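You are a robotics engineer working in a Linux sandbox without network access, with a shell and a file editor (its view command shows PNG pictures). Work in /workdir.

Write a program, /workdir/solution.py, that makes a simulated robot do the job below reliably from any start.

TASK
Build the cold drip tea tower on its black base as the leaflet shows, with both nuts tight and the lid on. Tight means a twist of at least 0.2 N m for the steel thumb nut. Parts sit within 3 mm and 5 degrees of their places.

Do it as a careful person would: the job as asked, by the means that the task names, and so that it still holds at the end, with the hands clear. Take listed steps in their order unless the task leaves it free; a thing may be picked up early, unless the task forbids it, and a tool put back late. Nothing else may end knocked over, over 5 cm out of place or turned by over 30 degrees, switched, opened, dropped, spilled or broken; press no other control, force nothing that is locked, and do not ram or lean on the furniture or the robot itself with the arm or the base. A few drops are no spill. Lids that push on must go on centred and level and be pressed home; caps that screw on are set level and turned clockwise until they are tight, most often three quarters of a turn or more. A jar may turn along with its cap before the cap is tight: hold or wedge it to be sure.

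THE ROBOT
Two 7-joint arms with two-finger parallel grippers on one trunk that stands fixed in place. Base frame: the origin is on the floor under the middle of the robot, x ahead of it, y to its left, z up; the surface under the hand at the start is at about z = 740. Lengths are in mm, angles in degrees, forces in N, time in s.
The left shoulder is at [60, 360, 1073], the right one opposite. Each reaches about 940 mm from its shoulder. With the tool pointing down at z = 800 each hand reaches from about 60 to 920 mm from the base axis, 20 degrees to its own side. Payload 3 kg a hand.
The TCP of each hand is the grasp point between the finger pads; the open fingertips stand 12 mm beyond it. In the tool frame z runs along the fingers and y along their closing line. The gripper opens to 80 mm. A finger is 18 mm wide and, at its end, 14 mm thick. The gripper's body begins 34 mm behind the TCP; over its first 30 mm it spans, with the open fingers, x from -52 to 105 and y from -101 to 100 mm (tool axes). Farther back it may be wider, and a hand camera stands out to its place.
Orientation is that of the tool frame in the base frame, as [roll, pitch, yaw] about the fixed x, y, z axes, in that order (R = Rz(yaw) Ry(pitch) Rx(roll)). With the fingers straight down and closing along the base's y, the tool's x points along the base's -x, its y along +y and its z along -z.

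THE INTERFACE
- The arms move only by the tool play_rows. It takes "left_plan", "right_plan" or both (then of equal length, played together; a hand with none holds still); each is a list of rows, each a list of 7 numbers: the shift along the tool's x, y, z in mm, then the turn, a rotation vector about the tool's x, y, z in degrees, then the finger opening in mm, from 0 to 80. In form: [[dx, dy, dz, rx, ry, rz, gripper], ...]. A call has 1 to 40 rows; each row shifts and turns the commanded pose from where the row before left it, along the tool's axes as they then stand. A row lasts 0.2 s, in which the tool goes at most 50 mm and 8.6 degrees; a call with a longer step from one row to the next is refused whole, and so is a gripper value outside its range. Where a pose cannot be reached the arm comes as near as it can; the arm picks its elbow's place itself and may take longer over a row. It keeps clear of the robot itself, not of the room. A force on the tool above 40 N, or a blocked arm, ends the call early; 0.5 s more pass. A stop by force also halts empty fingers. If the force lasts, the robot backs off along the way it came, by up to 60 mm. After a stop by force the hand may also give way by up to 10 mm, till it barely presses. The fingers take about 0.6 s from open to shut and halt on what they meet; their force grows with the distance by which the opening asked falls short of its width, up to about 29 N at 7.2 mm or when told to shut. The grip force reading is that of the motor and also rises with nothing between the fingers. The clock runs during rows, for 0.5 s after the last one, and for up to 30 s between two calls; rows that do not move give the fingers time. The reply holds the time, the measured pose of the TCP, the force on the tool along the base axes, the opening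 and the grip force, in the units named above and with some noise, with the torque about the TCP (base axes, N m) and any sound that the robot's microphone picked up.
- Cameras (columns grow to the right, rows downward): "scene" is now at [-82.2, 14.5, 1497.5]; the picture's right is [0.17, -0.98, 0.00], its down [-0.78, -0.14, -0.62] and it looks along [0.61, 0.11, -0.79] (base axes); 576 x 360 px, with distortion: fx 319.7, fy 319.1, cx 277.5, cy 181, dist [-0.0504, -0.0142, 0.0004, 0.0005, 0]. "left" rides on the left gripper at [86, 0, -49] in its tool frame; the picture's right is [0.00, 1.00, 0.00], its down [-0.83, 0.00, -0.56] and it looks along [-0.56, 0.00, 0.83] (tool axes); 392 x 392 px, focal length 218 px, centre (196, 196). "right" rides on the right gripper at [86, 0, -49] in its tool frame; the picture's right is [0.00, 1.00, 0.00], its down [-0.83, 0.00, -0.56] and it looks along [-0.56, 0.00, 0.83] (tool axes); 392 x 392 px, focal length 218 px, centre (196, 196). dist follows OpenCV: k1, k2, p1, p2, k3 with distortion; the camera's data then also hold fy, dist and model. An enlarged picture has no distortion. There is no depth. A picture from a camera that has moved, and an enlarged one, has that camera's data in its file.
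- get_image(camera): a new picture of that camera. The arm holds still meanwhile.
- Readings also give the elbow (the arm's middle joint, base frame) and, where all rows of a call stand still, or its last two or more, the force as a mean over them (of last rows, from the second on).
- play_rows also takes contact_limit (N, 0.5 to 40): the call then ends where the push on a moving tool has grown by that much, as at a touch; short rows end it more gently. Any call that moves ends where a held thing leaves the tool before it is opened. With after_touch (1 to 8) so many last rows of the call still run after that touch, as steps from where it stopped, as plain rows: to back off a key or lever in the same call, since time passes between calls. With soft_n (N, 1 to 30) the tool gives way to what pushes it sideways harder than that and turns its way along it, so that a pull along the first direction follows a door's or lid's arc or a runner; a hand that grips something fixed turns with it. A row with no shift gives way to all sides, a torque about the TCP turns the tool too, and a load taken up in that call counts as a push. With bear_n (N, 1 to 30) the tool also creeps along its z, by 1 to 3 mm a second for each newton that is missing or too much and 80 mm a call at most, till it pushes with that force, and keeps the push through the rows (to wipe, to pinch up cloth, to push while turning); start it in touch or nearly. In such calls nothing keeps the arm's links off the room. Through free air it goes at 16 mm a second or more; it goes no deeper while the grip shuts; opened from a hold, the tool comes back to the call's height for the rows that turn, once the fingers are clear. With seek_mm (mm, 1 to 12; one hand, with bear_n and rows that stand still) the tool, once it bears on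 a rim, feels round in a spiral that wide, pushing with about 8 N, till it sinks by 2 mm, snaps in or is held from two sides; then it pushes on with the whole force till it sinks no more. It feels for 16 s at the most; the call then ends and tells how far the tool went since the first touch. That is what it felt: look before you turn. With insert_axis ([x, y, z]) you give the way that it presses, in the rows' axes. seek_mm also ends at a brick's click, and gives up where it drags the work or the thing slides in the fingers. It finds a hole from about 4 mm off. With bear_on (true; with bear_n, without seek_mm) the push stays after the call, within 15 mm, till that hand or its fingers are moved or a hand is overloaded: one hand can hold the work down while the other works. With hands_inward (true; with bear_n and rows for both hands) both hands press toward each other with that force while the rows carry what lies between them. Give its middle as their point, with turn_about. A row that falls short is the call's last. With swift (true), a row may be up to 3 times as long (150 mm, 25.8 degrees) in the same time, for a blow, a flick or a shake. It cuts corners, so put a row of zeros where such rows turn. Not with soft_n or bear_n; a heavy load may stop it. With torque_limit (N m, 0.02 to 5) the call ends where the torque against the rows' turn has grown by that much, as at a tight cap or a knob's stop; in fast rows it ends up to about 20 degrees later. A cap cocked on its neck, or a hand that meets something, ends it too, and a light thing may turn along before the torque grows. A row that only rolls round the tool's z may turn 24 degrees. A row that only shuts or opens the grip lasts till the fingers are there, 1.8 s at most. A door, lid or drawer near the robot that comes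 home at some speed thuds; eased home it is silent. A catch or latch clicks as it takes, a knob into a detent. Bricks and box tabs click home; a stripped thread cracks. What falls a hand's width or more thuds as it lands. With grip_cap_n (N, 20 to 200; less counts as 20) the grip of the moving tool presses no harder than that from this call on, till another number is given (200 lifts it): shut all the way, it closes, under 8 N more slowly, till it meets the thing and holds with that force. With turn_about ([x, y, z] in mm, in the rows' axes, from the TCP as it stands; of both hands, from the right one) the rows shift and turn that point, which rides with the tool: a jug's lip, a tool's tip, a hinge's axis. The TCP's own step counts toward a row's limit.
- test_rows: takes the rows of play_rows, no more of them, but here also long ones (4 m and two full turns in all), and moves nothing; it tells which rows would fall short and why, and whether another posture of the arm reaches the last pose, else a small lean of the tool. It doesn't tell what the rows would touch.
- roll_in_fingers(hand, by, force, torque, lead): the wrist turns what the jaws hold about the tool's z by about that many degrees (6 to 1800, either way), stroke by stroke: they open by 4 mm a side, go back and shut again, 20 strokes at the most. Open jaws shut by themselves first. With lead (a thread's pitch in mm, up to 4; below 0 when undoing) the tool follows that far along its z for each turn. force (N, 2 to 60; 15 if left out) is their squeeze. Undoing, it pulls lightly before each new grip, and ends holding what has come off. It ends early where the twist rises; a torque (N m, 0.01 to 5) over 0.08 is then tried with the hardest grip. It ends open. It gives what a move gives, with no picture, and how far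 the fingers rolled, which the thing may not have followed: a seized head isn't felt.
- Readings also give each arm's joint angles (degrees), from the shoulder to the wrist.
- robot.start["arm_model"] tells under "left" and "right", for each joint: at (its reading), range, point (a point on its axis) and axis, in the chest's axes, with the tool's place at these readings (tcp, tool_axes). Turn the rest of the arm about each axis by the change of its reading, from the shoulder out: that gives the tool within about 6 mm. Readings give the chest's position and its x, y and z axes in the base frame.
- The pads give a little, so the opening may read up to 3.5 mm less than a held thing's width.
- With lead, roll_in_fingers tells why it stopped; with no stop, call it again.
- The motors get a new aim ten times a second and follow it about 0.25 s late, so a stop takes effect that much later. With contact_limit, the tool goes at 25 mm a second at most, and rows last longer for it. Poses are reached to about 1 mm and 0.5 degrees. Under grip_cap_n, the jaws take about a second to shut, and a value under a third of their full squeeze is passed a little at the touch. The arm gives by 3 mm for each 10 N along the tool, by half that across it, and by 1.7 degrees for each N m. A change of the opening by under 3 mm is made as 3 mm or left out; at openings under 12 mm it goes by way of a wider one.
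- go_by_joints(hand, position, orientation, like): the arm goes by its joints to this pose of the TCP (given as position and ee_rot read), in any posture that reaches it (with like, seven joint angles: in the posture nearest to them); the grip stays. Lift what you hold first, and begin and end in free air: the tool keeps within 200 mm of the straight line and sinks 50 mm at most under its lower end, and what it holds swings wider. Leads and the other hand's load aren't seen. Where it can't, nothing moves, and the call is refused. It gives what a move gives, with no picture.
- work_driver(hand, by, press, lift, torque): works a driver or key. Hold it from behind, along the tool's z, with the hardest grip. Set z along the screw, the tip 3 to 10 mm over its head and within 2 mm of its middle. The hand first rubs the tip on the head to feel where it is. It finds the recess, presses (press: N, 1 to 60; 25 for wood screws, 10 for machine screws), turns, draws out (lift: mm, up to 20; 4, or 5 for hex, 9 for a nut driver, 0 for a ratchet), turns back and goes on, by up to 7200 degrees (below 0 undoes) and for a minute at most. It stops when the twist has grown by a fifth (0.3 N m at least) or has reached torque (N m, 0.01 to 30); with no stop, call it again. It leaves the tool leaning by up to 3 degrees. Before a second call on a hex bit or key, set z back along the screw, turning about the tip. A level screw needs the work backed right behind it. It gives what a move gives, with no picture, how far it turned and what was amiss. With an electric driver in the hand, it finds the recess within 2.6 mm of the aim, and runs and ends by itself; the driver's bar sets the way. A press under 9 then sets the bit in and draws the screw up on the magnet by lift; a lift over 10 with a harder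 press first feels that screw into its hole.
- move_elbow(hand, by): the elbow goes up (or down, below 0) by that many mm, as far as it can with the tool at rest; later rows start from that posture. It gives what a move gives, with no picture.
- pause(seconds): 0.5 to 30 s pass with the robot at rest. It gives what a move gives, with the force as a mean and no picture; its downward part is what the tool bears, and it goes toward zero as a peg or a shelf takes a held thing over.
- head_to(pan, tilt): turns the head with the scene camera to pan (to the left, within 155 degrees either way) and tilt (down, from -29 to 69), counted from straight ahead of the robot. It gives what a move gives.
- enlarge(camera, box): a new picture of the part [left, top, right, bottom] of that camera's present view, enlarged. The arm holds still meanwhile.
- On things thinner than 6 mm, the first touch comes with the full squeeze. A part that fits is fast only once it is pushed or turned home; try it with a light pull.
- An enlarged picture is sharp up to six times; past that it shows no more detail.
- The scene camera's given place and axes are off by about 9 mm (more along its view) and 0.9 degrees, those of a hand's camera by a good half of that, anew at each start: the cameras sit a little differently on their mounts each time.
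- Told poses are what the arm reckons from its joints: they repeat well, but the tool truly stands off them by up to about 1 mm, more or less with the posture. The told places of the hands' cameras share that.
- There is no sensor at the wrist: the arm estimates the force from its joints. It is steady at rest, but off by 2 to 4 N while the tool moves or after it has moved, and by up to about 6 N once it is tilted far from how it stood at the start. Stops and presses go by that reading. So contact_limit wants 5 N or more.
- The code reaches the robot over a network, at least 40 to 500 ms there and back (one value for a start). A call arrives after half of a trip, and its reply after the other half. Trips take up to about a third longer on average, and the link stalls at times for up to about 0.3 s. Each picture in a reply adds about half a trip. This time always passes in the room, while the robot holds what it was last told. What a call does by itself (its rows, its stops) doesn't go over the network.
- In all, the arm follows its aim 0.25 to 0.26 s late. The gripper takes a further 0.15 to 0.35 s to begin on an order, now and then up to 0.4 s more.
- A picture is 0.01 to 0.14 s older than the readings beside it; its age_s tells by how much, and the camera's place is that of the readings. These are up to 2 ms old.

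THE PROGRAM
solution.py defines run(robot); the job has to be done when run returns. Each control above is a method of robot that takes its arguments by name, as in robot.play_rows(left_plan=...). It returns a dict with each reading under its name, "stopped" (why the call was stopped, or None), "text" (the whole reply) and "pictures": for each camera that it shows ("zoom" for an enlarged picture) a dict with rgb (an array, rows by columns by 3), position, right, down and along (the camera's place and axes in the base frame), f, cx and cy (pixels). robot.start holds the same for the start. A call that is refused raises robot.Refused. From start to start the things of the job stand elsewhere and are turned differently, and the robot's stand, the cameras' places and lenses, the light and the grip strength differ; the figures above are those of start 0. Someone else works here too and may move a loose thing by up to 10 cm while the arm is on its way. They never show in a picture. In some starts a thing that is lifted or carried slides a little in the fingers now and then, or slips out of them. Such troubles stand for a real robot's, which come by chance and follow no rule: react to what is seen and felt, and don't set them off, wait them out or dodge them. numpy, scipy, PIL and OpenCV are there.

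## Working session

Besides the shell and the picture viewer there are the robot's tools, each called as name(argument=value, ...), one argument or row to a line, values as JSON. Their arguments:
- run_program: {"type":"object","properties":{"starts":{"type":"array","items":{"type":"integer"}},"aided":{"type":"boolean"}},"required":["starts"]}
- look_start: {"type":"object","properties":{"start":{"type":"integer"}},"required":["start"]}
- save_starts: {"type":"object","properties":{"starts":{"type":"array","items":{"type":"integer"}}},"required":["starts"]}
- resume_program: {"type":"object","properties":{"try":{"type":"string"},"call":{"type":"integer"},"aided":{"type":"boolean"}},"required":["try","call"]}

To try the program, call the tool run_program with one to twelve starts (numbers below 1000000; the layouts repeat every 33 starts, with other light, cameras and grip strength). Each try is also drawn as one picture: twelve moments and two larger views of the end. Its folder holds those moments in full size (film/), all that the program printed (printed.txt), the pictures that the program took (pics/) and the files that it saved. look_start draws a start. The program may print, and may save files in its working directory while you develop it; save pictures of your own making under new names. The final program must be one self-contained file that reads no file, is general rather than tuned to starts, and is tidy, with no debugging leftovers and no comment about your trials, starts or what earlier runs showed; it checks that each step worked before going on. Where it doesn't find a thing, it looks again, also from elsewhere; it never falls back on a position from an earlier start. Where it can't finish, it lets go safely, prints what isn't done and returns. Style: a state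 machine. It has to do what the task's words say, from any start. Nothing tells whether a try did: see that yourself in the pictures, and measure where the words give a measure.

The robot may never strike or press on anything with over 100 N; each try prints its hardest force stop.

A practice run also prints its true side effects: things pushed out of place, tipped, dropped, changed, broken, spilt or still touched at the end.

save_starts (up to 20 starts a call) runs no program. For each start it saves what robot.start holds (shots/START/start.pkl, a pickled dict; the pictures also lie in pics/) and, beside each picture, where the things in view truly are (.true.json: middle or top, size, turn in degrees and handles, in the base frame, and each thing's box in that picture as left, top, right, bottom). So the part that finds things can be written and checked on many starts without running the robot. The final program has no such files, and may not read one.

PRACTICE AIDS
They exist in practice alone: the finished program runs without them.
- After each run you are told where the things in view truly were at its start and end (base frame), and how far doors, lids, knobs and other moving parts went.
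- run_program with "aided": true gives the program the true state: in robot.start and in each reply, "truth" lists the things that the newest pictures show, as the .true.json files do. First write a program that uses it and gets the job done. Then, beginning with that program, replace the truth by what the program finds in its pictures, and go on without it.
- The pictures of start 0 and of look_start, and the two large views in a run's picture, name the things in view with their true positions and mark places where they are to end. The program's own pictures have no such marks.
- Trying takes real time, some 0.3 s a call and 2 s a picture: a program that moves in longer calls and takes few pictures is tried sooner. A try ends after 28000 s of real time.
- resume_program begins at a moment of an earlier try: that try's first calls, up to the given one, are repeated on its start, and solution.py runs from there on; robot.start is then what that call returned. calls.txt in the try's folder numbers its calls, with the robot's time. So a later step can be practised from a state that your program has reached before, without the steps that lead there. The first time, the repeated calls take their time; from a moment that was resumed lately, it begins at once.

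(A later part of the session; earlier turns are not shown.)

```bash
cd /workdir && cat src/a_geometry.py src/b_shapes.py
```

```text
"""Builds the cold drip tea tower in the order of its leaflet.

The job is a state machine (class Builder).  Parts are found by colour, measured by fitting
their outlines to the hand cameras' pictures, and moved along paths that are checked against a
model of both the arm and the things on the table.  Lengths are in mm, angles in degrees.
"""
import enum
import functools
import itertools
from collections import Counter, namedtuple

import cv2
import numpy as np
from scipy.spatial.transform import Rotation

TABLE = 740.0
UP = np.array([0.0, 0.0, 1.0])


class Trouble(Exception):
    """A step did not work as it should."""


# ---------------------------------------------------------------------------------------------
# Poses: 4 x 4 matrices
# ---------------------------------------------------------------------------------------------

def rotation(vector):
    return Rotation.from_rotvec(vector, degrees=True).as_matrix()


def rotation_vector(matrix):
    return Rotation.from_matrix(matrix).as_rotvec(degrees=True)


def pose_of(position, axes):
    pose = np.zeros(np.shape(position)[:-1] + (4, 4))
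    pose[..., :3, :3], pose[..., :3, 3], pose[..., 3, 3] = axes, position, 1
    return pose


def frame(position=(0, 0, 0), yaw=0.0, pitch=0.0, roll=0.0):
    return pose_of(position, Rotation.from_euler("xyz", [roll, pitch, yaw], degrees=True).as_matrix())


def inverse(pose):
    return pose_of(-pose[:3, :3].T @ pose[:3, 3], pose[:3, :3].T)


def apply(pose, points):
    return np.asarray(points) @ pose[:3, :3].T + pose[:3, 3]


def shifted(pose, offset):
    return pose_of(pose[..., :3, 3] + offset, pose[..., :3, :3])


def motion(six):
    """The pose made of a shift (the first three numbers) and a rotation vector."""
    return pose_of(six[:3], rotation(six[3:]))


def length(vectors):
    return np.linalg.norm(vectors, axis=-1)


def unit(vectors):
    return vectors / np.maximum(length(vectors), 1e-9)[..., None]


def bearing(vector):
    return float(np.degrees(np.arctan2(vector[1], vector[0])))


def wrapped(angle, period=360.0):
    return (angle + period / 2) % period - period / 2


def lean(pose):
    """The angle between a pose's z axis and the vertical."""
    return float(np.degrees(np.arccos(np.clip(pose[2, 2], -1, 1))))


def apart(first, second):
    """The distance and the angle between two poses."""
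    between = inverse(first) @ second
    return float(length(between[:3, 3])), float(length(rotation_vector(between[:3, :3])))


def posture(pose):
    """0 for a thing that stands, 1 for one that lies, 2 for one that is upside down."""
    return int(lean(pose) > 10) + int(lean(pose) > 170)


def turned_by(pose, yaw):
    """The pose turned about the vertical through its origin."""
    return pose_of(pose[:3, 3], rotation(yaw * UP) @ pose[:3, :3])


def span(reach, step):
    count = int(reach / step)
    return np.arange(-count, count + 1) * step


def grid(*axes):
    return np.stack(np.meshgrid(*axes, indexing="ij"), -1).reshape(-1, len(axes)).astype(float)


POINTING_DOWN = frame(pitch=180)


def tool_pose(position, yaw, tilt=0.0):
    """Fingers down, with the camera looking towards yaw; tilt leans the fingers that way."""
    return frame(position, yaw, -tilt) @ POINTING_DOWN


def way_out(tools):
    """The steepest direction in which each finger stays in its own plane."""
    return unit(UP - tools[..., 2:3, 1] * tools[..., :3, 1])


def backed(tools, way):
    return shifted(tools, np.asarray(way)[..., None] * way_out(tools))


# ---------------------------------------------------------------------------------------------
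# Shapes: what the things look like and how much room they take
# ---------------------------------------------------------------------------------------------

def circle(x, radius, z, spacing):
    """Points and tangents of a level circle around (x, 0, z)."""
    count = max(12, int(2 * np.pi * radius / spacing))
    angle = (np.arange(count) + 0.5) * 2 * np.pi / count
    radial = np.stack([np.cos(angle), np.sin(angle), 0 * angle], 1)
    return radial * radius + [x, 0, z], np.cross(UP, radial)


def segment(start, end, spacing):
    start, end = np.array(start, float), np.array(end, float)
    count = max(2, int(length(end - start) / spacing))
    share = (np.arange(count)[:, None] + 0.5) / count
    return start + share * (end - start), np.tile(unit(end - start), (count, 1))


def disc(outer, z, inner=0.0, x=0.0):
    points = grid(span(outer, 1.5), span(outer, 1.5), [z])
    radius = length(points[:, :2])
    return points[(radius >= inner) & (radius <= outer)] + [x, 0, 0]


def oblong(half_x, half_y, z, rim=None, hole=0.0):
    points = grid(span(half_x, 2.0), span(half_y, 2.0), [z])
    keep = length(points[:, :2]) >= hole
    if rim:
        keep &= (abs(points[:, 0]) > half_x - rim) | (abs(points[:, 1]) > half_y - rim)
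    return points[keep]


class Shape:
    """Upright cylinders and boxes, the edges that they show, and patches of colour."""

    def __init__(self, symmetry=None, spacing=2.0, colour=None, leans=(0,), steady=0):
        self.symmetry = symmetry    # the turn about z that leaves it alike; None if it is round
        self.spacing = spacing      # of the points along its edges
        self.colour = colour        # what gives it away however it lies
        self.leans = leans          # those in which it can rest on the table
        self.steady = steady        # tipped by this much, it falls back safely
        self.edges, self.walls, self.cylinders, self.boxes, self.patches = [], [], [], [], []

    def rim(self, radius, z, x=0.0):
        self.edges.append(circle(x, radius, z, self.spacing))
        return self

    def polygon(self, corners):
        for start, end in zip(corners, np.roll(corners, 1, axis=0)):
            self.edges.append(segment(start, end, self.spacing))
        return self

    def turned(self, profile, x=0.0, rounded=0.0):
        """Adds a body of revolution, as (radius, z) from the foot up; a rounded foot shows higher."""
        for radius, z in profile:
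            self.rim(radius, max(z, rounded), x)
        for (r0, z0), (r1, z1) in zip(profile, profile[1:]):
            if z1 > z0:
                self.walls.append((x, r0, z0, r1, z1))
                steps = int(abs(r1 - r0) / 2.5) + 1
                radii, levels = np.linspace(r0, r1, steps + 1), np.linspace(z0, z1, steps + 1)
                self.cylinders += [(x, min(radii[i:i + 2]), levels[i], levels[i + 1]) for i in range(steps)]
        return self

    def cylinder(self, radius, low, high):
        self.cylinders.append((0.0, radius, low, high))
        return self

    def prism(self, radius, sides, low, high):
        angle = (np.arange(sides) + 0.5) * 2 * np.pi / sides
        for z in (low, high):
            self.polygon(np.stack([radius * np.cos(angle), radius * np.sin(angle), 0 * angle + z], 1))
        flats = radius * np.cos(np.pi / sides)
        self.walls.append((0.0, (radius + flats) / 2, low, (radius + flats) / 2, high))
        return self.cylinder(flats, low, high)

    def box(self, low, high, edges=False):
        self.boxes.append((np.minimum(low, high).astype(float), np.maximum(low, high).astype(float)))
        if edges:
            for z in (low[2], high[2]):
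                self.polygon([(low[0], low[1], z), (high[0], low[1], z), (high[0], high[1], z),
                              (low[0], high[1], z)])
        return self

    def patch(self, colour, points, weight):
        """Says that these points have a colour or, with a weight below 0, that they lack it."""
        self.patches.append((colour, points, weight))
        return self

    def resting(self, angle):
        """Its pose when it leans by the angle, with its middle over the origin and its underside at 0."""
        pose = frame(pitch=angle)
        underside = min((z * pose[2, 2] - radius * abs(pose[2, 0]) for _, radius, *ends in self.cylinders
                         for z in ends), default=0.0)
        return shifted(pose, [-pose[0, 2] * self.middle[2], 0, -underside])

    def aligned(self, pose, other):
        """The pose that looks like the given one and whose y axis is nearest to another's."""
        angle = bearing(pose[:3, :3].T @ other[:3, 1]) - 90
        return pose @ frame(yaw=angle - wrapped(angle, self.symmetry) if self.symmetry else angle)

    def hides(self, eye, points, margin=-0.1):
        """Which of the points lie behind the shape as seen from the eye."""
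        ray = eye - points
        ray[abs(ray) < 1e-6] = 1e-6
        hidden = np.zeros(len(points), bool)
        for low, high in self.boxes:
            a, b = (low - margin - points) / ray, (high + margin - points) / ray
            hidden |= np.maximum(np.minimum(a, b).max(1), 0) < np.minimum(np.maximum(a, b).min(1), 1)
        for x, radius, low, high in self.cylinders:
            a, b = (low - margin - points[:, 2]) / ray[:, 2], (high + margin - points[:, 2]) / ray[:, 2]
            first, last = np.maximum(np.minimum(a, b), 0), np.minimum(np.maximum(a, b), 1)
            offset = points[:, :2] - [x, 0]
            nearest = np.clip(-(offset * ray[:, :2]).sum(1) / (ray[:, :2] ** 2).sum(1), first, last)
            hidden |= (first < last) & (length(offset + nearest[:, None] * ray[:, :2]) < radius + margin)
        return hidden

    def outline(self, eye):
        """Points and tangents of the edges and flanks that the eye sees."""
        curves = list(self.edges)
        for x, r0, z0, r1, z1 in self.walls:
            offset = eye[:2] - [x, 0]
            cosine = (r0 + (r1 - r0) * (eye[2] - z0) / (z1 - z0)) / max(length(offset), 1e-6)
            if abs(cosine) < 1 and z1 - z0 > 3:
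                for angle in np.radians(bearing(offset)) + np.array([1, -1]) * np.arccos(cosine):
                    c, s = np.cos(angle), np.sin(angle)
                    curves.append(segment((x + r0 * c, r0 * s, z0), (x + r1 * c, r1 * s, z1), self.spacing))
        points, tangents = (np.vstack(part) for part in zip(*curves))
        seen = ~self.hides(eye, points)
        return points[seen], tangents[seen]

    def distance(self, points):
        """How far the points are from the shape; below 0 inside it."""
        best = np.full(points.shape[:-1], np.inf)
        for low, high in self.boxes:
            gap = np.maximum(low - points, points - high)
            best = np.minimum(best, length(np.maximum(gap, 0)) + np.minimum(gap.max(-1), 0))
        for x, radius, low, high in self.cylinders:
            side = np.hypot(points[..., 0] - x, points[..., 1]) - radius
            end = np.maximum(low - points[..., 2], points[..., 2] - high)
            best = np.minimum(best, np.hypot(np.maximum(side, 0), np.maximum(end, 0))
                              + np.minimum(np.maximum(side, end), 0))
        return best

    def hulls(self):
        """The corner points of each solid."""
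        return ([grid(*zip(low, high)) for low, high in self.boxes]
                + [np.vstack([circle(x, radius, z, 12.0)[0] for z in (low, high)])
                   for x, radius, low, high in self.cylinders])

    def corners(self):
        return np.vstack(self.hulls)

    def middle(self):
        return UP * self.corners[:, 2].max() / 2

    def radius(self):
        return length(self.corners - self.middle).max()

    def spins(self):
        """Turns about its own axis that leave it alike."""
        return np.array([frame(yaw=yaw) for yaw in range(0, 360, self.symmetry or 6)])

    def cloud(self):
        """Small spheres (x, y, z, radius) that stand for the shape as an obstacle."""
        spheres = []
        for low, high in self.boxes:
            axes = [np.linspace(a, b, int((b - a) / 22) + 2) for a, b in zip(low, high)]
            spheres.append(grid(axes[0], axes[1], [high[2]], [0]))
        for x, radius, low, high in self.cylinders:
            if radius < 10:
                spheres.append(grid([x], [0], np.arange(high - radius / 2, low - radius, -radius), [radius]))
            else:
                for z in np.arange(high, low, -20):
                    rim = circle(x, radius, z, 10.0)[0]
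                    spheres.append(np.column_stack([rim, np.zeros(len(rim))]))
        return np.vstack(spheres)


POST_X = 64.0
PLATE_TOP, RING_TOP, LOWER_SHOULDER, UPPER_SHOULDER, POST_TOP = 24.0, 31.5, 104.0, 196.0, 224.0
SHELF_THICKNESS = 14.0
SPIGOT, GREEN_FLOOR, GREEN_HEIGHT, BLUE_HEIGHT = 22.0, 27.0, 76.3, 92.4
LID_PLUG = 8.0


def base_shape(plate_edges):
    shape = Shape(180, 2.5).box((-90, -60, 0), (90, 60, PLATE_TOP), plate_edges)
    shape.rim(34, RING_TOP).rim(29, RING_TOP)
    for x in (-POST_X, POST_X):
        shape.turned([(9, PLATE_TOP), (9, LOWER_SHOULDER), (7, LOWER_SHOULDER), (7, UPPER_SHOULDER),
                      (4, UPPER_SHOULDER), (4, POST_TOP - 1.5), (3, POST_TOP)], x)
    around = oblong(112, 82, 12, rim=10)
    return (shape.patch("black", oblong(84, 54, PLATE_TOP, hole=38), 0.6)
            .patch("brass", disc(33, RING_TOP, 30), 0.4).patch("black", around, -0.5))


def shelf_shape(colour, middle_hole, post_hole):
    top = SHELF_THICKNESS
    shape = Shape(180, 2.5, colour).box((-82, -29, 0), (82, 29, top), edges=True).rim(middle_hole, top)
    shape.rim(post_hole, top, -POST_X).rim(post_hole, top, POST_X)
    return (shape.patch(colour, oblong(79, 26, top, hole=middle_hole + 3), 1.0)
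            .patch(colour, disc(middle_hole - 6, top), -0.25)
            .patch(colour, oblong(98, 45, top, rim=8), -0.7))


def glass_shape(colour, radius, spigot_radius, shoulder, height):
    on_spigot = np.degrees(np.arctan2(SPIGOT, radius - spigot_radius))
    shape = Shape(colour=colour, leans=(0, on_spigot, 90, 180), steady=6)
    shape.turned([(spigot_radius, 0), (spigot_radius, shoulder), (radius, shoulder), (radius, height)],
                 rounded=0.8)
    return (shape.rim(radius - 3, height).patch(colour, disc(radius - 2, shoulder + 6), 0.5)
            .patch(colour, disc(radius - 2, height - 6), 0.5).patch("table", disc(8, SPIGOT / 2), -0.5)
            .patch(colour, disc(radius + 26, 50, radius + 16), -0.4))


def flask_shape():
    shape = Shape(colour="amber", leans=(0, 90, 180), steady=12)
    shape.turned([(27.9, 0), (27.9, 46), (18, 60.4), (18, 66)], rounded=1.0).rim(15, 66)
    return (shape.patch("amber", disc(26, 2), 0.4).patch("amber", disc(26, 44), 0.4)
            .patch("amber", disc(17, 66), 0.2).patch("amber", disc(54, 30, 44), -0.5))


def sieve_shape():
    shape = Shape(spacing=1.5, colour="edge", leans=(0, 106), steady=20)
    shape.turned([(20.6, 0), (21.8, 1.5), (21.8, 5.2), (3, 5.2), (3, 39.8), (7, 39.8), (7, 55.6), (5, 57.6)])
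    return (shape.patch("steel", disc(21, 5.2), 0.8).patch("steel", disc(5, 58), 0.2)
            .patch("table", disc(36, 5.2, 27), 0.5))


def nut_shape():
    shape = Shape(30, 1.0, "edge", leans=(0, 47, 90, 180), steady=16)
    shape.turned([(8, 0), (8, 5)]).prism(13, 12, 5, 16).rim(4.3, 0).rim(4.3, 16)
    return (shape.patch("steel", disc(12, 16, 6), 0.7).patch("hole", disc(3, 16), 0.4)
            .patch("table", disc(28, 10, 20), 0.4))


def lid_shape():
    shape = Shape(spacing=1.5, colour="walnut", leans=(0, 137), steady=56)
    shape.turned([(25, 0), (25, LID_PLUG), (29.4, LID_PLUG), (29.4, 12)])
    shape.turned([(9, 14.4), (9, 29.5), (7, 32.5)]).cylinder(15, 12, 13.5)
    return (shape.patch("walnut", disc(27, 12), 1.0).patch("walnut", disc(46, 12, 36), -1.0)
            .patch("table", disc(46, 12, 36), 0.3))


def leaflet_shape():
    """A board that leans back from its front edge, and the stand behind it."""
    def front(z):
        return -96 + z * 150 / 265

    def across(z, xs):
        return grid(xs, front(z) + span(6, 3.0), [z])

    shape = Shape(360, 12.0).polygon([(-210, -96, 0), (210, -96, 0), (210, 54, 265), (-210, 54, 265)])
    shape.box((-214, -100, -1), (214, 96, -0.5))
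    for z in np.arange(1, 13) * 265 / 12:
        shape.box((-210, front(z), z - 22), (210, front(z) + (60 if z < 200 else 3), z))
    for z in (20, 95, 170, 245):
        shape.patch("paper", across(z, span(204, 3.0)), 0.25).patch("table", across(z, span(204, 3.0)), -0.25)
        shape.patch("paper", across(z, np.r_[-240:-222:3, 222:240:3]), -0.1)
    return (shape.patch("table", across(0, span(204, 3.0)) - [0, 20, 0], 0.3)
            .patch("paper", across(295, span(204, 3.0)), -0.3))


ROUGH_BASE = base_shape(plate_edges=True)
SHAPES = {
    "base": base_shape(plate_edges=False),
    "leaflet": leaflet_shape(),
    "flask": flask_shape(),
    "dark shelf": shelf_shape("walnut", 19, 8),
    "green glass": glass_shape("green", 25.95, 17.9, 22.9, GREEN_HEIGHT),
    "sieve": sieve_shape(),
    "pale shelf": shelf_shape("pale", 16, 4.75),
    "first nut": nut_shape(),
    "second nut": nut_shape(),
    "blue glass": glass_shape("blue", 28.9, 15, 23.5, BLUE_HEIGHT),
    "lid": lid_shape(),
}

HOUSING = Shape().box((-20, -103, -112), (20, 103, -34))
PALM = (Shape().box((-20, -103, -112), (20, 103, -34)).cylinder(32, -112, -90).cylinder(45, -170, -112)
        .box((-52, -17, -110), (-28, 17, -46))      # the box opposite the camera
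        .box((73, -14, -88), (110, 14, -50))        # the camera
        .box((25, -6, -100), (80, 6, -74))          # its bracket
        .box((-28, -92, -160), (28, 92, -112)))     # the handle on the wrist, on either side


@functools.lru_cache(maxsize=None)
def finger_shape(opening):
    shape = Shape()
    for side in (-1, 1):
        for half_x, inner, outer, back, front in ((9, 0, 14.5, -6, 12), (10, 6, 21, -15, -6),
                                                  (10.5, 11, 27, -34, -15)):
            shape.box((-half_x, side * (opening / 2 + inner), back),
                      (half_x, side * (opening / 2 + outer), front))
    return shape


Body = namedtuple("Body", "shape pose")


def outline_of(body, eye, others):
    """Points and tangents of the body's edges that the others do not hide from the eye."""
    points, tangents = body.shape.outline(apply(inverse(body.pose), eye))
    points, tangents = apply(body.pose, points), tangents @ body.pose[:3, :3].T
    for other in others:
        back = inverse(other.pose)
        seen = ~other.shape.hides(apply(back, eye), apply(back, points), 0.0)
        points, tangents = points[seen], tangents[seen]
    return points, tangents


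class Tower(Shape):
    """The base and the parts in it, to be measured as one."""

    def __init__(self, bodies):
        super().__init__(180)
        self.bodies = [Body(shape, inverse(bodies[0].pose) @ pose) for shape, pose in bodies]
        self.patches = SHAPES["base"].patches

    def outline(self, eye):
        curves = [outline_of(body, eye, [other for other in self.bodies if other is not body])
                  for body in self.bodies]
        return tuple(np.vstack(part) for part in zip(*curves))


def corners_of(*bodies):
    return np.vstack([apply(body.pose, body.shape.corners) for body in bodies])


def overlap(body, others):
    """How deep the body's edges reach into the others."""
    points = apply(body.pose, np.vstack([points for points, _ in body.shape.edges]))
    gaps = [other.shape.distance(apply(inverse(other.pose), points)).min() for other in others]
    return -min(gaps, default=0)


def lowest(poses, corners):
    """For each pose, the height of the lowest of the corners that ride on it."""
    return (poses[..., 2, :3] @ corners.T).min(-1) + poses[..., 2, 3]


def cloud_of(bodies):
    clouds = [np.column_stack([apply(body.pose, body.shape.cloud[:, :3]), body.shape.cloud[:, 3]])
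              for body in bodies]
    return np.vstack(clouds + [np.zeros((0, 4))])
```

```bash
cd /workdir && cat src/c_vision.py
```

```text
# ---------------------------------------------------------------------------------------------
# Pictures
# ---------------------------------------------------------------------------------------------

# A colour is a stretch in (log red/green, log blue/green) counted from the table's own colour,
# with a tolerance, and a range of log brightness counted from the table's.
COLOURS = {
    "table": ((0.0, 0.0), (0.01, -0.01), 0.035, (-0.9, 0.4)),
    "amber": ((0.56, -0.45), (0.80, -1.30), 0.12, (-1.6, 0.4)),
    "green": ((-0.28, -0.33), (-0.45, -0.50), 0.12, (-1.4, 0.3)),
    "blue": ((-0.12, 0.25), (-0.34, 0.42), 0.09, (-1.2, 0.4)),
    "walnut": ((0.20, 0.01), (0.50, -0.28), 0.08, (-1.3, 0.1)),
    "pale": ((0.14, -0.17), (0.23, -0.38), 0.055, (-0.35, 0.8)),
    "brass": ((0.08, -0.15), (0.35, -1.10), 0.11, (-1.3, 1.0)),
    "steel": ((0.075, 0.04), (0.0, 0.18), 0.035, (-0.5, 1.2)),
    "paper": ((0.075, 0.03), (0.11, 0.02), 0.04, (-0.5, 0.8)),
    "black": ((0.05, 0.10), (0.12, 0.03), 0.06, (-2.5, -0.45)),
}
TABLE_TINT = (0.01, -0.19)

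Marks = namedtuple("Marks", "points planes noise worth")


def sample(image, pixels):
    """The image at pixel coordinates (whose whole numbers are pixel corners); 0 outside it."""
    flat = (pixels.reshape(-1, 2) - 0.5).astype(np.float32)
    padded = np.zeros((len(flat) // 256 + 1, 256, 2), np.float32)
    padded.reshape(-1, 2)[:len(flat)] = flat
    values = cv2.remap(image, padded, None, cv2.INTER_LINEAR, borderMode=cv2.BORDER_CONSTANT)
    return values.reshape(-1, *image.shape[2:])[:len(flat)].reshape(*pixels.shape[:-1], *image.shape[2:])


class Camera:
    """A camera's calibration: how its true pose and colours differ from the told ones."""

    def __init__(self):
        self.mount = np.eye(4)      # the true pose in the frame of the told one
        self.offsets = []           # of the told pose from what the tool's readings give: shift, turn, axes
        self.tints = [TABLE_TINT]
        self.glare = []             # of each picture, the share that is blown out to white

    @property
    def dazzled(self):
        return sum(self.glare) > 0.15 * len(self.glare)

    def nominal_pose(self, told):
        """The told pose without its offset, of which a part is fixed in the room and a part rides along."""
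        if not self.offsets:
            return told
        shifts, turns, axes = zip(*self.offsets)
        design = np.vstack([np.hstack([np.eye(3), each]) for each in axes])
        parts = np.linalg.solve(design.T @ design + 0.1 * np.eye(6), design.T @ np.hstack(shifts))
        return pose_of(told[:3, 3] - parts[:3] - told[:3, :3] @ parts[3:],
                       rotation(-np.median(turns, axis=0)) @ told[:3, :3])


class View:
    """One picture, with its geometry, its colours and its edges."""

    def __init__(self, picture, camera):
        self.rgb, self.camera = picture["rgb"], camera
        axes = np.array([picture["right"], picture["down"], picture["along"]], float).T
        self.told = pose_of(picture["position"], Rotation.from_matrix(axes).as_matrix())
        self.focal = np.array([picture["f"], picture.get("fy", picture["f"])])
        self.centre = np.array([picture["cx"], picture["cy"]])
        self.radial = picture.get("dist", (0, 0))[:2]
        self.size = np.array(self.rgb.shape[1::-1])
        self.riders = []            # bodies that ride with the camera, in its nominal frame
        self.cache = {}
        camera.glare.append(np.mean(self.rgb >= 250))
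        self.place()

    def place(self):
        self.nominal = self.camera.nominal_pose(self.told)
        self.pose = self.nominal @ self.camera.mount
        self.eye = self.pose[:3, 3]

    def blockers(self, bodies):
        return [Body(body.shape, self.nominal @ body.pose) for body in self.riders] + list(bodies)

    def project(self, points):
        local = (points - self.eye) @ self.pose[:3, :3]
        flat = local[..., :2] / np.maximum(local[..., 2:], 1.0)
        if any(self.radial):
            square = np.minimum((flat ** 2).sum(-1, keepdims=True), 2.0)
            flat = flat * (1 + self.radial[0] * square + self.radial[1] * square ** 2)
        return np.clip(self.centre + self.focal * flat, -2e4, 2e4)

    def contains(self, pixels, border=0.0):
        return ((pixels > border) & (pixels < self.size - border)).all(-1)

    def grain(self, points):
        """The width of a pixel at these points."""
        return (points - self.eye) @ self.pose[:3, 2] / self.focal[0]

    def tones(self):
        """Tint and brightness of each pixel, counted from those of the table."""
        logs = np.log(cv2.GaussianBlur(self.rgb.astype(np.float32), (0, 0), 0.8) + 4)
        tones = np.dstack([logs[..., 0] - logs[..., 1], logs[..., 2] - logs[..., 1], logs.mean(2)])
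        pixels = tones[::3, ::3].reshape(-1, 3)
        pixels = pixels[pixels[:, 2] > 4.2]
        known = self.camera.tints[1:]
        tint = np.median(known or self.camera.tints, axis=0)
        if len(known) < 3:
            near = pixels[length(pixels[:, :2] - tint) < 0.11]
            greenest = near[near[:, 0] <= np.percentile(near[:, 0], 30)] if len(near) > 50 else near
            tint = np.median(greenest[:, :2], axis=0) if len(greenest) else tint
        for _ in range(4):
            table = pixels[length(pixels[:, :2] - tint) < 0.03]
            if len(table) < 0.08 * self.size.prod() / 9:
                return tones - np.float32([*np.median(known or self.camera.tints, axis=0), 4.8])
            tint = table[:, :2].mean(0)
        self.camera.tints.append(tint)
        return tones - np.float32([*tint, np.median(table[:, 2])])

    def colour(self, name):
        """For each pixel, from 0 to 1, how well it has that colour."""
        if name not in self.cache:
            light = self.tones[..., 2]
            if name == "hole":
                self.cache[name] = np.clip((cv2.dilate(light, np.ones((9, 9))) - light - 0.3) / 0.6, 0, 1)
            elif name == "edge":
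                self.cache[name] = np.clip(length(np.dstack(self.slopes(0.9))) / 8 - 0.5, 0, 1)
            else:
                start, end, tolerance, (darkest, brightest) = COLOURS[name]
                tint, along = self.tones[..., :2] - start, np.subtract(end, start)
                share = np.clip(tint @ along / (along @ along), 0, 1)
                miss = length(tint - share[..., None] * along) / tolerance
                miss += np.maximum(0, np.maximum(darkest - light, light - brightest)) / 0.15
                self.cache[name] = np.exp(-miss ** 3 / 2).astype(np.float32)
        return self.cache[name]

    def slopes(self, blur):
        """The three channels' gradients along the picture's x and y."""
        smooth = cv2.GaussianBlur(self.rgb.astype(np.float32), (0, 0), blur)
        return [cv2.Sobel(smooth, cv2.CV_32F, dx, 1 - dx, scale=blur / 8) for dx in (1, 0)]

    def directions(self, blur):
        """For each pixel, the edge's direction as a doubled angle, weighted from 0 to 1."""
        gx, gy = self.slopes(max(0.7, blur / 2))
        xx, yy, xy = (gx * gx).sum(2), (gy * gy).sum(2), (gx * gy).sum(2)
        doubled = np.dstack([xx - yy, 2 * xy]) / (xx + yy + 9.0)[..., None]
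        return cv2.GaussianBlur(doubled, (0, 0), max(0.5, blur / 2))

    def outline(self, body, others):
        """The body's edge points that this picture should show, with their normals in it."""
        points, tangents = outline_of(body, self.eye, self.blockers(others))
        pixels = self.project(points)
        seen = self.contains(pixels, 3)
        along = unit(self.project(points[seen] + 0.01 * tangents[seen]) - pixels[seen])
        return points[seen], np.stack([-along[:, 1], along[:, 0]], 1)

    def share(self, body, others):
        """How much of the body's outline this picture should show, from 0 to 1."""
        if not self.contains(self.project(body.pose[:3, 3]), -100):
            return 0.0
        return len(self.outline(body, others)[0]) / max(len(outline_of(body, self.eye, [])[0]), 1)

    def marks(self, body, others, reach):
        """The picture's edges within reach of the body's outline, and how many were looked for.

        Each mark is a point of the body and the plane through the eye, in the camera's axes,
        in which the picture shows it.  Marks are worth more where few edges run their way.
        """
        points, normals = self.outline(body, others)
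        if len(points) < 5:
            return Marks(np.zeros((0, 3)), np.zeros((0, 3)), np.zeros(0), np.zeros(0)), 0
        if "slopes" not in self.cache:
            self.cache["slopes"] = self.slopes(0.9)
        grain, pixels = self.grain(points), self.project(points)
        width = np.maximum(reach / grain, 1.5)[:, None]
        steps = np.linspace(-1.3, 1.3, 2 * int(min(width.max() * 2, 40)) + 5)
        probes = pixels[:, None] + (width * steps)[..., None] * normals[:, None]
        gx, gy = (sample(image, probes) for image in self.cache["slopes"])
        nx, ny = normals[:, None, :1], normals[:, None, 1:]
        across, along = length(gx * nx + gy * ny), length(gy * nx - gx * ny)
        peak = (across[:, 1:-1] >= across[:, 2:]) & (across[:, 1:-1] > across[:, :-2])
        peak &= (across > 1.5 * along + 1.2)[:, 1:-1]
        merit = peak * np.sqrt(across[:, 1:-1]) * np.exp(-0.5 * steps[1:-1] ** 2)
        rows, best = np.arange(len(points)), merit.argmax(1) + 1
        a, b, c = (across[rows, best + shift] for shift in (-1, 0, 1))
        fine = np.clip(0.5 * (a - c) / np.minimum(a - 2 * b + c, -1e-6), -1, 1)
        found = pixels + normals * width * (steps[best] + fine * (steps[1] - steps[0]))[:, None]
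        rays = (found - self.centre) / self.focal
        planes = unit(np.column_stack([normals, -(normals * rays).sum(1)]))
        good = (merit.max(1) > 0) & self.contains(found, 2)
        noise = np.hypot(0.3 * grain, 0.08) * np.sqrt(1 + 16 / np.maximum(b, 1) ** 2)
        spread = normals.T @ normals / len(points) + 0.05 * np.eye(2)
        worth = (normals @ np.linalg.inv(spread) * normals).sum(1)
        own = apply(inverse(body.pose), points)
        return Marks(own[good], planes[good], noise[good], 0.55 * worth[good]), len(points)

    def free_mask(self, others):
        """1 where none of the other bodies covers the picture."""
        mask = np.ones(self.rgb.shape[:2], np.float32)
        for body in self.blockers(others):
            for hull in body.shape.hulls:
                corners = apply(body.pose, hull)
                corners = corners[self.grain(corners) > 0.02]
                if len(corners) > 2:
                    cv2.fillConvexPoly(mask, cv2.convexHull(self.project(corners).astype(np.int32)), 0.0)
        return cv2.erode(mask, np.ones((7, 7)))


# ---------------------------------------------------------------------------------------------
# Measuring a thing by its outline
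# ---------------------------------------------------------------------------------------------

Fit = namedtuple("Fit", "pose quality")
Sighting = namedtuple("Sighting", "view marks weight")


def misses(marks, view, pose):
    """How far each mark's point lies off its plane, and how that changes as the body moves."""
    planes = marks.planes @ view.pose[:3, :3].T
    miss = ((apply(pose, marks.points) - view.eye) * planes).sum(1)
    local = planes @ pose[:3, :3]
    return miss, np.hstack([local, np.radians(np.cross(marks.points, local))])


def trust(marks, miss, reach):
    """The marks' weights: stray ones count little, and neighbours share their errors."""
    scale = np.maximum(reach / 3, 1.5 * marks.noise)
    return 1 / (marks.noise ** 2 * (1 + (miss / scale) ** 2) ** 2 * 4)


def refine(views, body, others, slack, reaches=(2.0, 1.2, 0.7), prior=None):
    """Fits a body's pose to the pictures.

    slack is a 6 x 6 matrix whose columns are the motions, in the body's own axes, by which it
    is likely to be off the prior pose.  The quality is the share of its outline that was seen.
    """
    prior = body.pose if prior is None else prior
    pose = body.pose
    for reach in reaches:
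        found = [view.marks(Body(body.shape, pose), others, reach) for view in views]
        for _ in range(4):
            away = inverse(prior) @ pose
            state = np.linalg.pinv(slack) @ np.r_[away[:3, 3], rotation_vector(away[:3, :3])]
            normal, pull = np.eye(6), -state
            for view, (marks, _) in zip(views, found):
                miss, change = misses(marks, view, pose)
                change, weight = change @ slack, trust(marks, miss, reach)
                normal += change.T @ (change * weight[:, None])
                pull -= change.T @ (miss * weight)
            pose = pose @ motion(slack @ np.linalg.solve(normal, pull))
    hits = sum(marks.worth[abs(misses(marks, view, pose)[0]) < 0.25 + 2 * marks.noise].sum()
               for view, (marks, _) in zip(views, found))
    return Fit(pose, hits / max(30, sum(count for _, count in found)))


def search(views, shape, poses, offsets, others, step):
    """The poses, moved by the offsets, at which the outline matches: the best first, and no two alike."""
    fields = []
    for view in views:
        grain = view.grain(poses[0][:3, 3])
        fields.append(view.directions(min(12.0, 0.7 * step / max(grain, 0.01))))
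    scores = np.zeros((len(poses), len(offsets)))
    for pose, total in zip(poses, scores):
        count = 0
        for view, field in zip(views, fields):
            points, normals = view.outline(Body(shape, pose), others)
            stride = len(points) // 160 + 1
            points, (nx, ny) = points[::stride], normals[::stride].T
            if len(points):
                seen = sample(field, view.project(points + offsets[:, None]))
                total += seen[..., 0] @ (nx * nx - ny * ny) + seen[..., 1] @ (2 * nx * ny)
                count += len(points)
        total /= max(count, 20)
    while scores.max() > -np.inf:
        turn, shift = np.unravel_index(scores.argmax(), scores.shape)
        yield shifted(poses[turn], offsets[shift])
        alike = [apart(pose, poses[turn])[1] < 20 for pose in poses]
        scores[np.ix_(alike, length(offsets - offsets[shift]) < 3.1 * step)] = -np.inf


def resting_slack(shape, pose, side=5.0, height=0.4, turn=3.0, tilt=0.03):
    """The slack of a thing that rests on something level."""
    to_own = np.kron(np.eye(2), pose[:3, :3].T)
    turns = shape.symmetry is not None or posture(pose) == 1
    return to_own @ np.diag([side, side, height, tilt, tilt, turn if turns else 0.0])


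def best_resting(views, shape, poses, others, reach, step, **slack):
    """The best fit of a resting shape within reach of any of the poses.

    The shadows and highlights of one that lies look much like its outline, so several are compared.
    """
    offsets = grid(span(reach, step), span(reach, step), [0])
    count = max(16 // len(views), 2) if posture(poses[0]) == 1 else 1
    fits = [refine(views, Body(shape, rough), others, resting_slack(shape, rough, **slack),
                   (1.6 * step, 1.1 * step, 0.7))
            for rough in itertools.islice(search(views, shape, poses, offsets, others, step), count)]
    return max(fits, key=lambda fit: fit.quality)


def measure(views, body, others, reach=6.0, turn=6.0):
    """Looks for a resting body within reach of where it is thought to be, and measures it."""
    shape, pose = body
    if posture(pose) == 1 or shape.symmetry in (180, 360):
        yaws = span(turn, 1.5)
    else:
        yaws = span((shape.symmetry or 0) / 2, 5.0)
    poses = [turned_by(pose, yaw) for yaw in yaws]
    return best_resting(views, shape, poses, others, reach, max(1.0, reach / 9))


def shown(views, body, others, share=0.6):
    """Whether one of the pictures should show that share of the body's outline."""
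    return any(view.share(body, others) > share for view in views)


def clearest(views, body, others, count):
    """The pictures that show most of the body, and show it largest."""
    merits = [view.share(body, others) ** 2 / max(view.grain(body.pose[:3, 3]), 0.2) for view in views]
    return [views[index] for index in np.argsort(merits)[::-1][:count] if merits[index] > 0]


def measure_fallen(views, shape, point, others, reach=27.0):
    """For each way in which the shape can rest, its best fit near the point."""
    views, fits = clearest(views, Body(shape, frame(point)), others, 4), []
    step = min(3.0, max(shape.radius / 15, reach / 18))
    for angle in shape.leans if views else ():
        lies = 0 < angle < 180
        yaws = np.arange(0, 180, 7.5) if lies or shape.symmetry == 180 else [0.0]
        for flip in (0, 180) if lies else (0,):
            poses = [frame(point, flip + yaw) @ shape.resting(angle) for yaw in yaws]
            rough = best_resting(views, shape, poses, others, reach, step).pose
            fits.append(measure(views, Body(shape, rough), others, 4.0))
    if shape.symmetry == 180 and fits and 0.2 < fits[0].quality < 0.85:
        fits.append(measure_tilted(views, Body(shape, fits[0].pose), others))
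    return [fit for fit in fits if shown(views, Body(shape, fit.pose), others)
            and overlap(Body(shape, fit.pose), others) < shape.radius / 3]


def measure_tilted(views, body, others):
    """The fit of a board that lies about there, but with one edge raised by another body."""
    shape, level = body
    poses = [level @ frame((0, 0, 0), *angles) for angles in grid(span(4, 4), span(16, 4), span(24, 8))]
    poses = [shifted(pose, (level[2, 3] - lowest(pose, shape.corners)) * UP) for pose in poses]
    rough = best_resting(views, shape, poses, others, 24.0, 3.0, height=0.7, tilt=3.0).pose
    return refine(views, Body(shape, rough), others, resting_slack(shape, rough, height=2.0, tilt=3.0))


def measure_propped(views, shape, point, others):
    """The fit, if there is one, of a round shape that has one end on the table and one on another body."""
    poses = [frame((*point[:2], TABLE), yaw) @ shape.resting(angle)
             for angle in range(20, 165, 8) for yaw in range(0, 360, 8)]
    fit = best_resting(views, shape, poses, others, 18.0, 2.0, height=0.7, tilt=3.0)
    return [fit] if abs(overlap(Body(shape, fit.pose), others)) < 4 else []


def measure_held(view, load):
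    """Measures the pose, in the tool's frame, of a body in the fingers; it may have slid."""
    shape, held = load
    turn, offset = held[:3, :3].T, held[:3, 3]
    to_own = np.block([[turn, turn @ np.radians(np.cross(np.eye(3), offset)).T], [0 * turn, turn]])

    def fitted(pose, slide):
        slack = to_own @ np.diag([slide, 0.5, slide, 0.4, slide, 0.6])
        return refine([view], Body(shape, pose), [], slack, (1.8, 1.1, 0.7))

    best = fitted(view.tool @ held, 0.6)
    for aside, swing, step in ((5, 12, 1.0), (16, 64, 1.5)):
        offsets = grid(span(aside, step), [0], np.arange(-aside, 14 + aside, step)) @ view.tool[:3, :3].T
        poses = [view.tool @ frame(pitch=pitch) @ held for pitch in span(swing, 3 * step)]
        fit = fitted(next(search([view], shape, poses, offsets, [], step)), 3.0)
        best = fit if fit.quality > best.quality + 0.06 else best
        if best.quality > 0.6:
            break
    return Fit(inverse(view.tool) @ best.pose, best.quality)


def colour_match(views, body, others=()):
    """How well the body's own colours show where it is thought to be, from 0 to 1."""
    total, weights = 0.0, 1e-6
    for view in views:
        mask = view.free_mask(others)
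        for colour, points, weight in body.shape.patches:
            if colour != "hole" and (weight > 0) != (colour == "table"):
                pixels = view.project(apply(body.pose, points))
                free = sample(mask, pixels)
                total += weight * (sample(view.colour(colour), pixels) * free).mean()
                weights += max(weight, 0) * free.mean()
    return total / weights


def bareness(views, body, others):
    """From -1 to 1, how much of what shows around a body is bare table."""
    shape, total, seen = body.shape, 0.0, 0.0
    ring = disc(shape.radius + 14, TABLE, shape.radius + 2) + apply(body.pose, shape.middle) * [1, 1, 0]
    for view in clearest(views, body, others, 4):
        pixels = view.project(ring)
        free = sample(view.free_mask([body, *others]), pixels)
        total += ((2 * sample(view.colour("table"), pixels) - 1) * free).mean()
        seen += free.mean()
    return total / max(seen, 0.3)


def sight_base(view, guess, reach):
    """Fits the bare base to one picture of a camera whose mount is not yet known."""
    poses = [guess @ frame(yaw=yaw) for yaw in span(6, 2.0)]
    offsets = grid(span(reach, 2.5), span(reach, 2.5), span(10, 5.0))
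    pose = next(search([view], ROUGH_BASE, poses, offsets, [], 2.5))
    slack = np.diag([8.0, 8.0, 8.0, 1.0, 1.0, 3.0])
    pose = refine([view], Body(ROUGH_BASE, pose), [], slack, (6.0, 4.0, 2.5)).pose
    fit = refine([view], Body(SHAPES["base"], pose), [], slack, (2.0, 1.2, 0.8))
    marks = view.marks(Body(SHAPES["base"], fit.pose), [], 0.8)[0]
    return fit, Sighting(view, marks, trust(marks, misses(marks, view, fit.pose)[0], 0.8))


def calibrate(camera, sightings, base):
    """Finds the camera's mount from its sightings of the base.

    Returns the base's pose, and the median miss in the sighting that agrees least.
    """
    spread = np.array([8.0, 8.0, 8.0, 0.8, 0.8, 0.8, 50.0, 50.0, 10.0])
    for _ in range(6):
        state = np.r_[camera.mount[:3, 3], rotation_vector(camera.mount[:3, :3]), 0, 0, 0]
        normal, pull, worst = np.diag(spread ** -2), -state / spread ** 2, 0.0
        for view, marks, weight in sightings:
            view.place()
            miss, change = misses(marks, view, base)
            local = apply(inverse(view.pose) @ base, marks.points)
            own = -np.hstack([marks.planes, np.radians(np.cross(local, marks.planes))])
            # The arm's own error differs a little from view to view; it is solved for and dropped.
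            columns = np.hstack([own, change[:, [0, 1, 5]], own * [0.25, 0.25, 0.25, 0.04, 0.04, 0.04]])
            block, side = columns.T @ (columns * weight[:, None]), -columns.T @ (miss * weight)
            gain = block[:9, 9:] @ np.linalg.inv(block[9:, 9:] + np.eye(6))
            normal += block[:9, :9] - gain @ block[9:, :9]
            pull += side[:9] - gain @ side[9:]
            worst = max(worst, float(np.median(abs(miss))))
        step = np.linalg.solve(normal, pull)
        camera.mount = camera.mount @ motion(step[:6])
        base = base @ frame((step[6], step[7], 0), step[8])
    return base, worst


# ---------------------------------------------------------------------------------------------
# Finding things by their colours
# ---------------------------------------------------------------------------------------------

class Chart:
    """The colours that some pictures show at each height over a stretch of the table."""

    def __init__(self, views, others, low=(170, -560), high=(1080, 640), cell=2.0):
        self.views, self.cell, self.low = views, cell, np.array(low, float)
        xs, ys = np.arange(low[0], high[0], cell), np.arange(low[1], high[1], cell)
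        self.cells = grid(xs, ys).reshape(len(xs), len(ys), 2)
        self.masks = [view.free_mask(others) for view in views]
        self.layers = {}

    def layer(self, colour, height):
        if (colour, height) not in self.layers:
            points = np.dstack([self.cells, np.full(self.cells.shape[:2], TABLE + height)])
            total = 0.0
            for view, mask in zip(self.views, self.masks):
                total += sample(np.dstack([view.colour(colour) * mask, mask]), view.project(points))
            self.layers[colour, height] = total[..., 0] / np.maximum(total[..., 1], 0.5)
        return self.layers[colour, height]

    def borders(self):
        """The points of the table that border on something other than the table or a known thing."""
        points = np.dstack([self.cells, np.full(self.cells.shape[:2], TABLE)])
        seen = sum(sample(mask, view.project(points)) for view, mask in zip(self.views, self.masks))
        taken = cv2.erode(np.uint8((seen > 0.5) & (self.layer("table", 0) < 0.2)), np.ones((3, 3)))
        return points[taken > cv2.erode(taken, np.ones((3, 3)))]

    def scores(self, patches):
        score = 0.0
        for colour, points, weight in patches:
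            half = int(abs(points[:, :2]).max() / self.cell) + 1
            kernel = np.zeros((2 * half + 1, 2 * half + 1), np.float32)
            np.add.at(kernel, tuple(np.rint(points[:, :2] / self.cell).astype(int).T + half), 1 / len(points))
            layer = self.layer(colour, int(round(points[:, 2].mean() / 2)) * 2)
            score += weight * cv2.filter2D(layer, -1, kernel, borderType=cv2.BORDER_CONSTANT)
        return score / sum(weight for _, _, weight in patches if weight > 0)

    def peaks(self, score, count, allowed, least):
        """The indices of the best few cells that lie apart from each other."""
        score = np.where(allowed(self.cells), score, -1) if allowed else score.copy()
        for _ in range(count):
            index = np.unravel_index(score.argmax(), score.shape)
            if score[index] > least:
                yield index
            score[length(self.cells - self.cells[index]) < 30] = -1

    def candidates(self, shape, count, allowed=None):
        """The places where the colours of the standing shape match best, as fits."""
        yaws = np.arange(0, shape.symmetry, 6.0) if (shape.symmetry or 0) > 30 else [0.0]
        scores = np.dstack([self.scores([(colour, apply(frame(yaw=yaw), points), weight)
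                                         for colour, points, weight in shape.patches]) for yaw in yaws])
        return [Fit(frame([*self.cells[index], TABLE], yaws[scores[index].argmax()]), scores[index].max())
                for index in self.peaks(scores.max(2), count, allowed, 0.15)]

    def blobs(self, shape, count, allowed=None):
        """The points of the table where the shape's colour shows, with bare table around it."""
        height = min(shape.middle[2], abs(shape.corners[:, 0]).max()) * 0.7
        inside = self.scores([(shape.colour, disc(0.7 * shape.radius, height), 1.0)])
        around = self.scores([("table", disc(shape.radius + 25, height, shape.radius + 10), 1.0)])
        return [np.array([*self.cells[index], TABLE])
                for index in self.peaks(inside * (0.1 + around), count, allowed, 0.03)]
```

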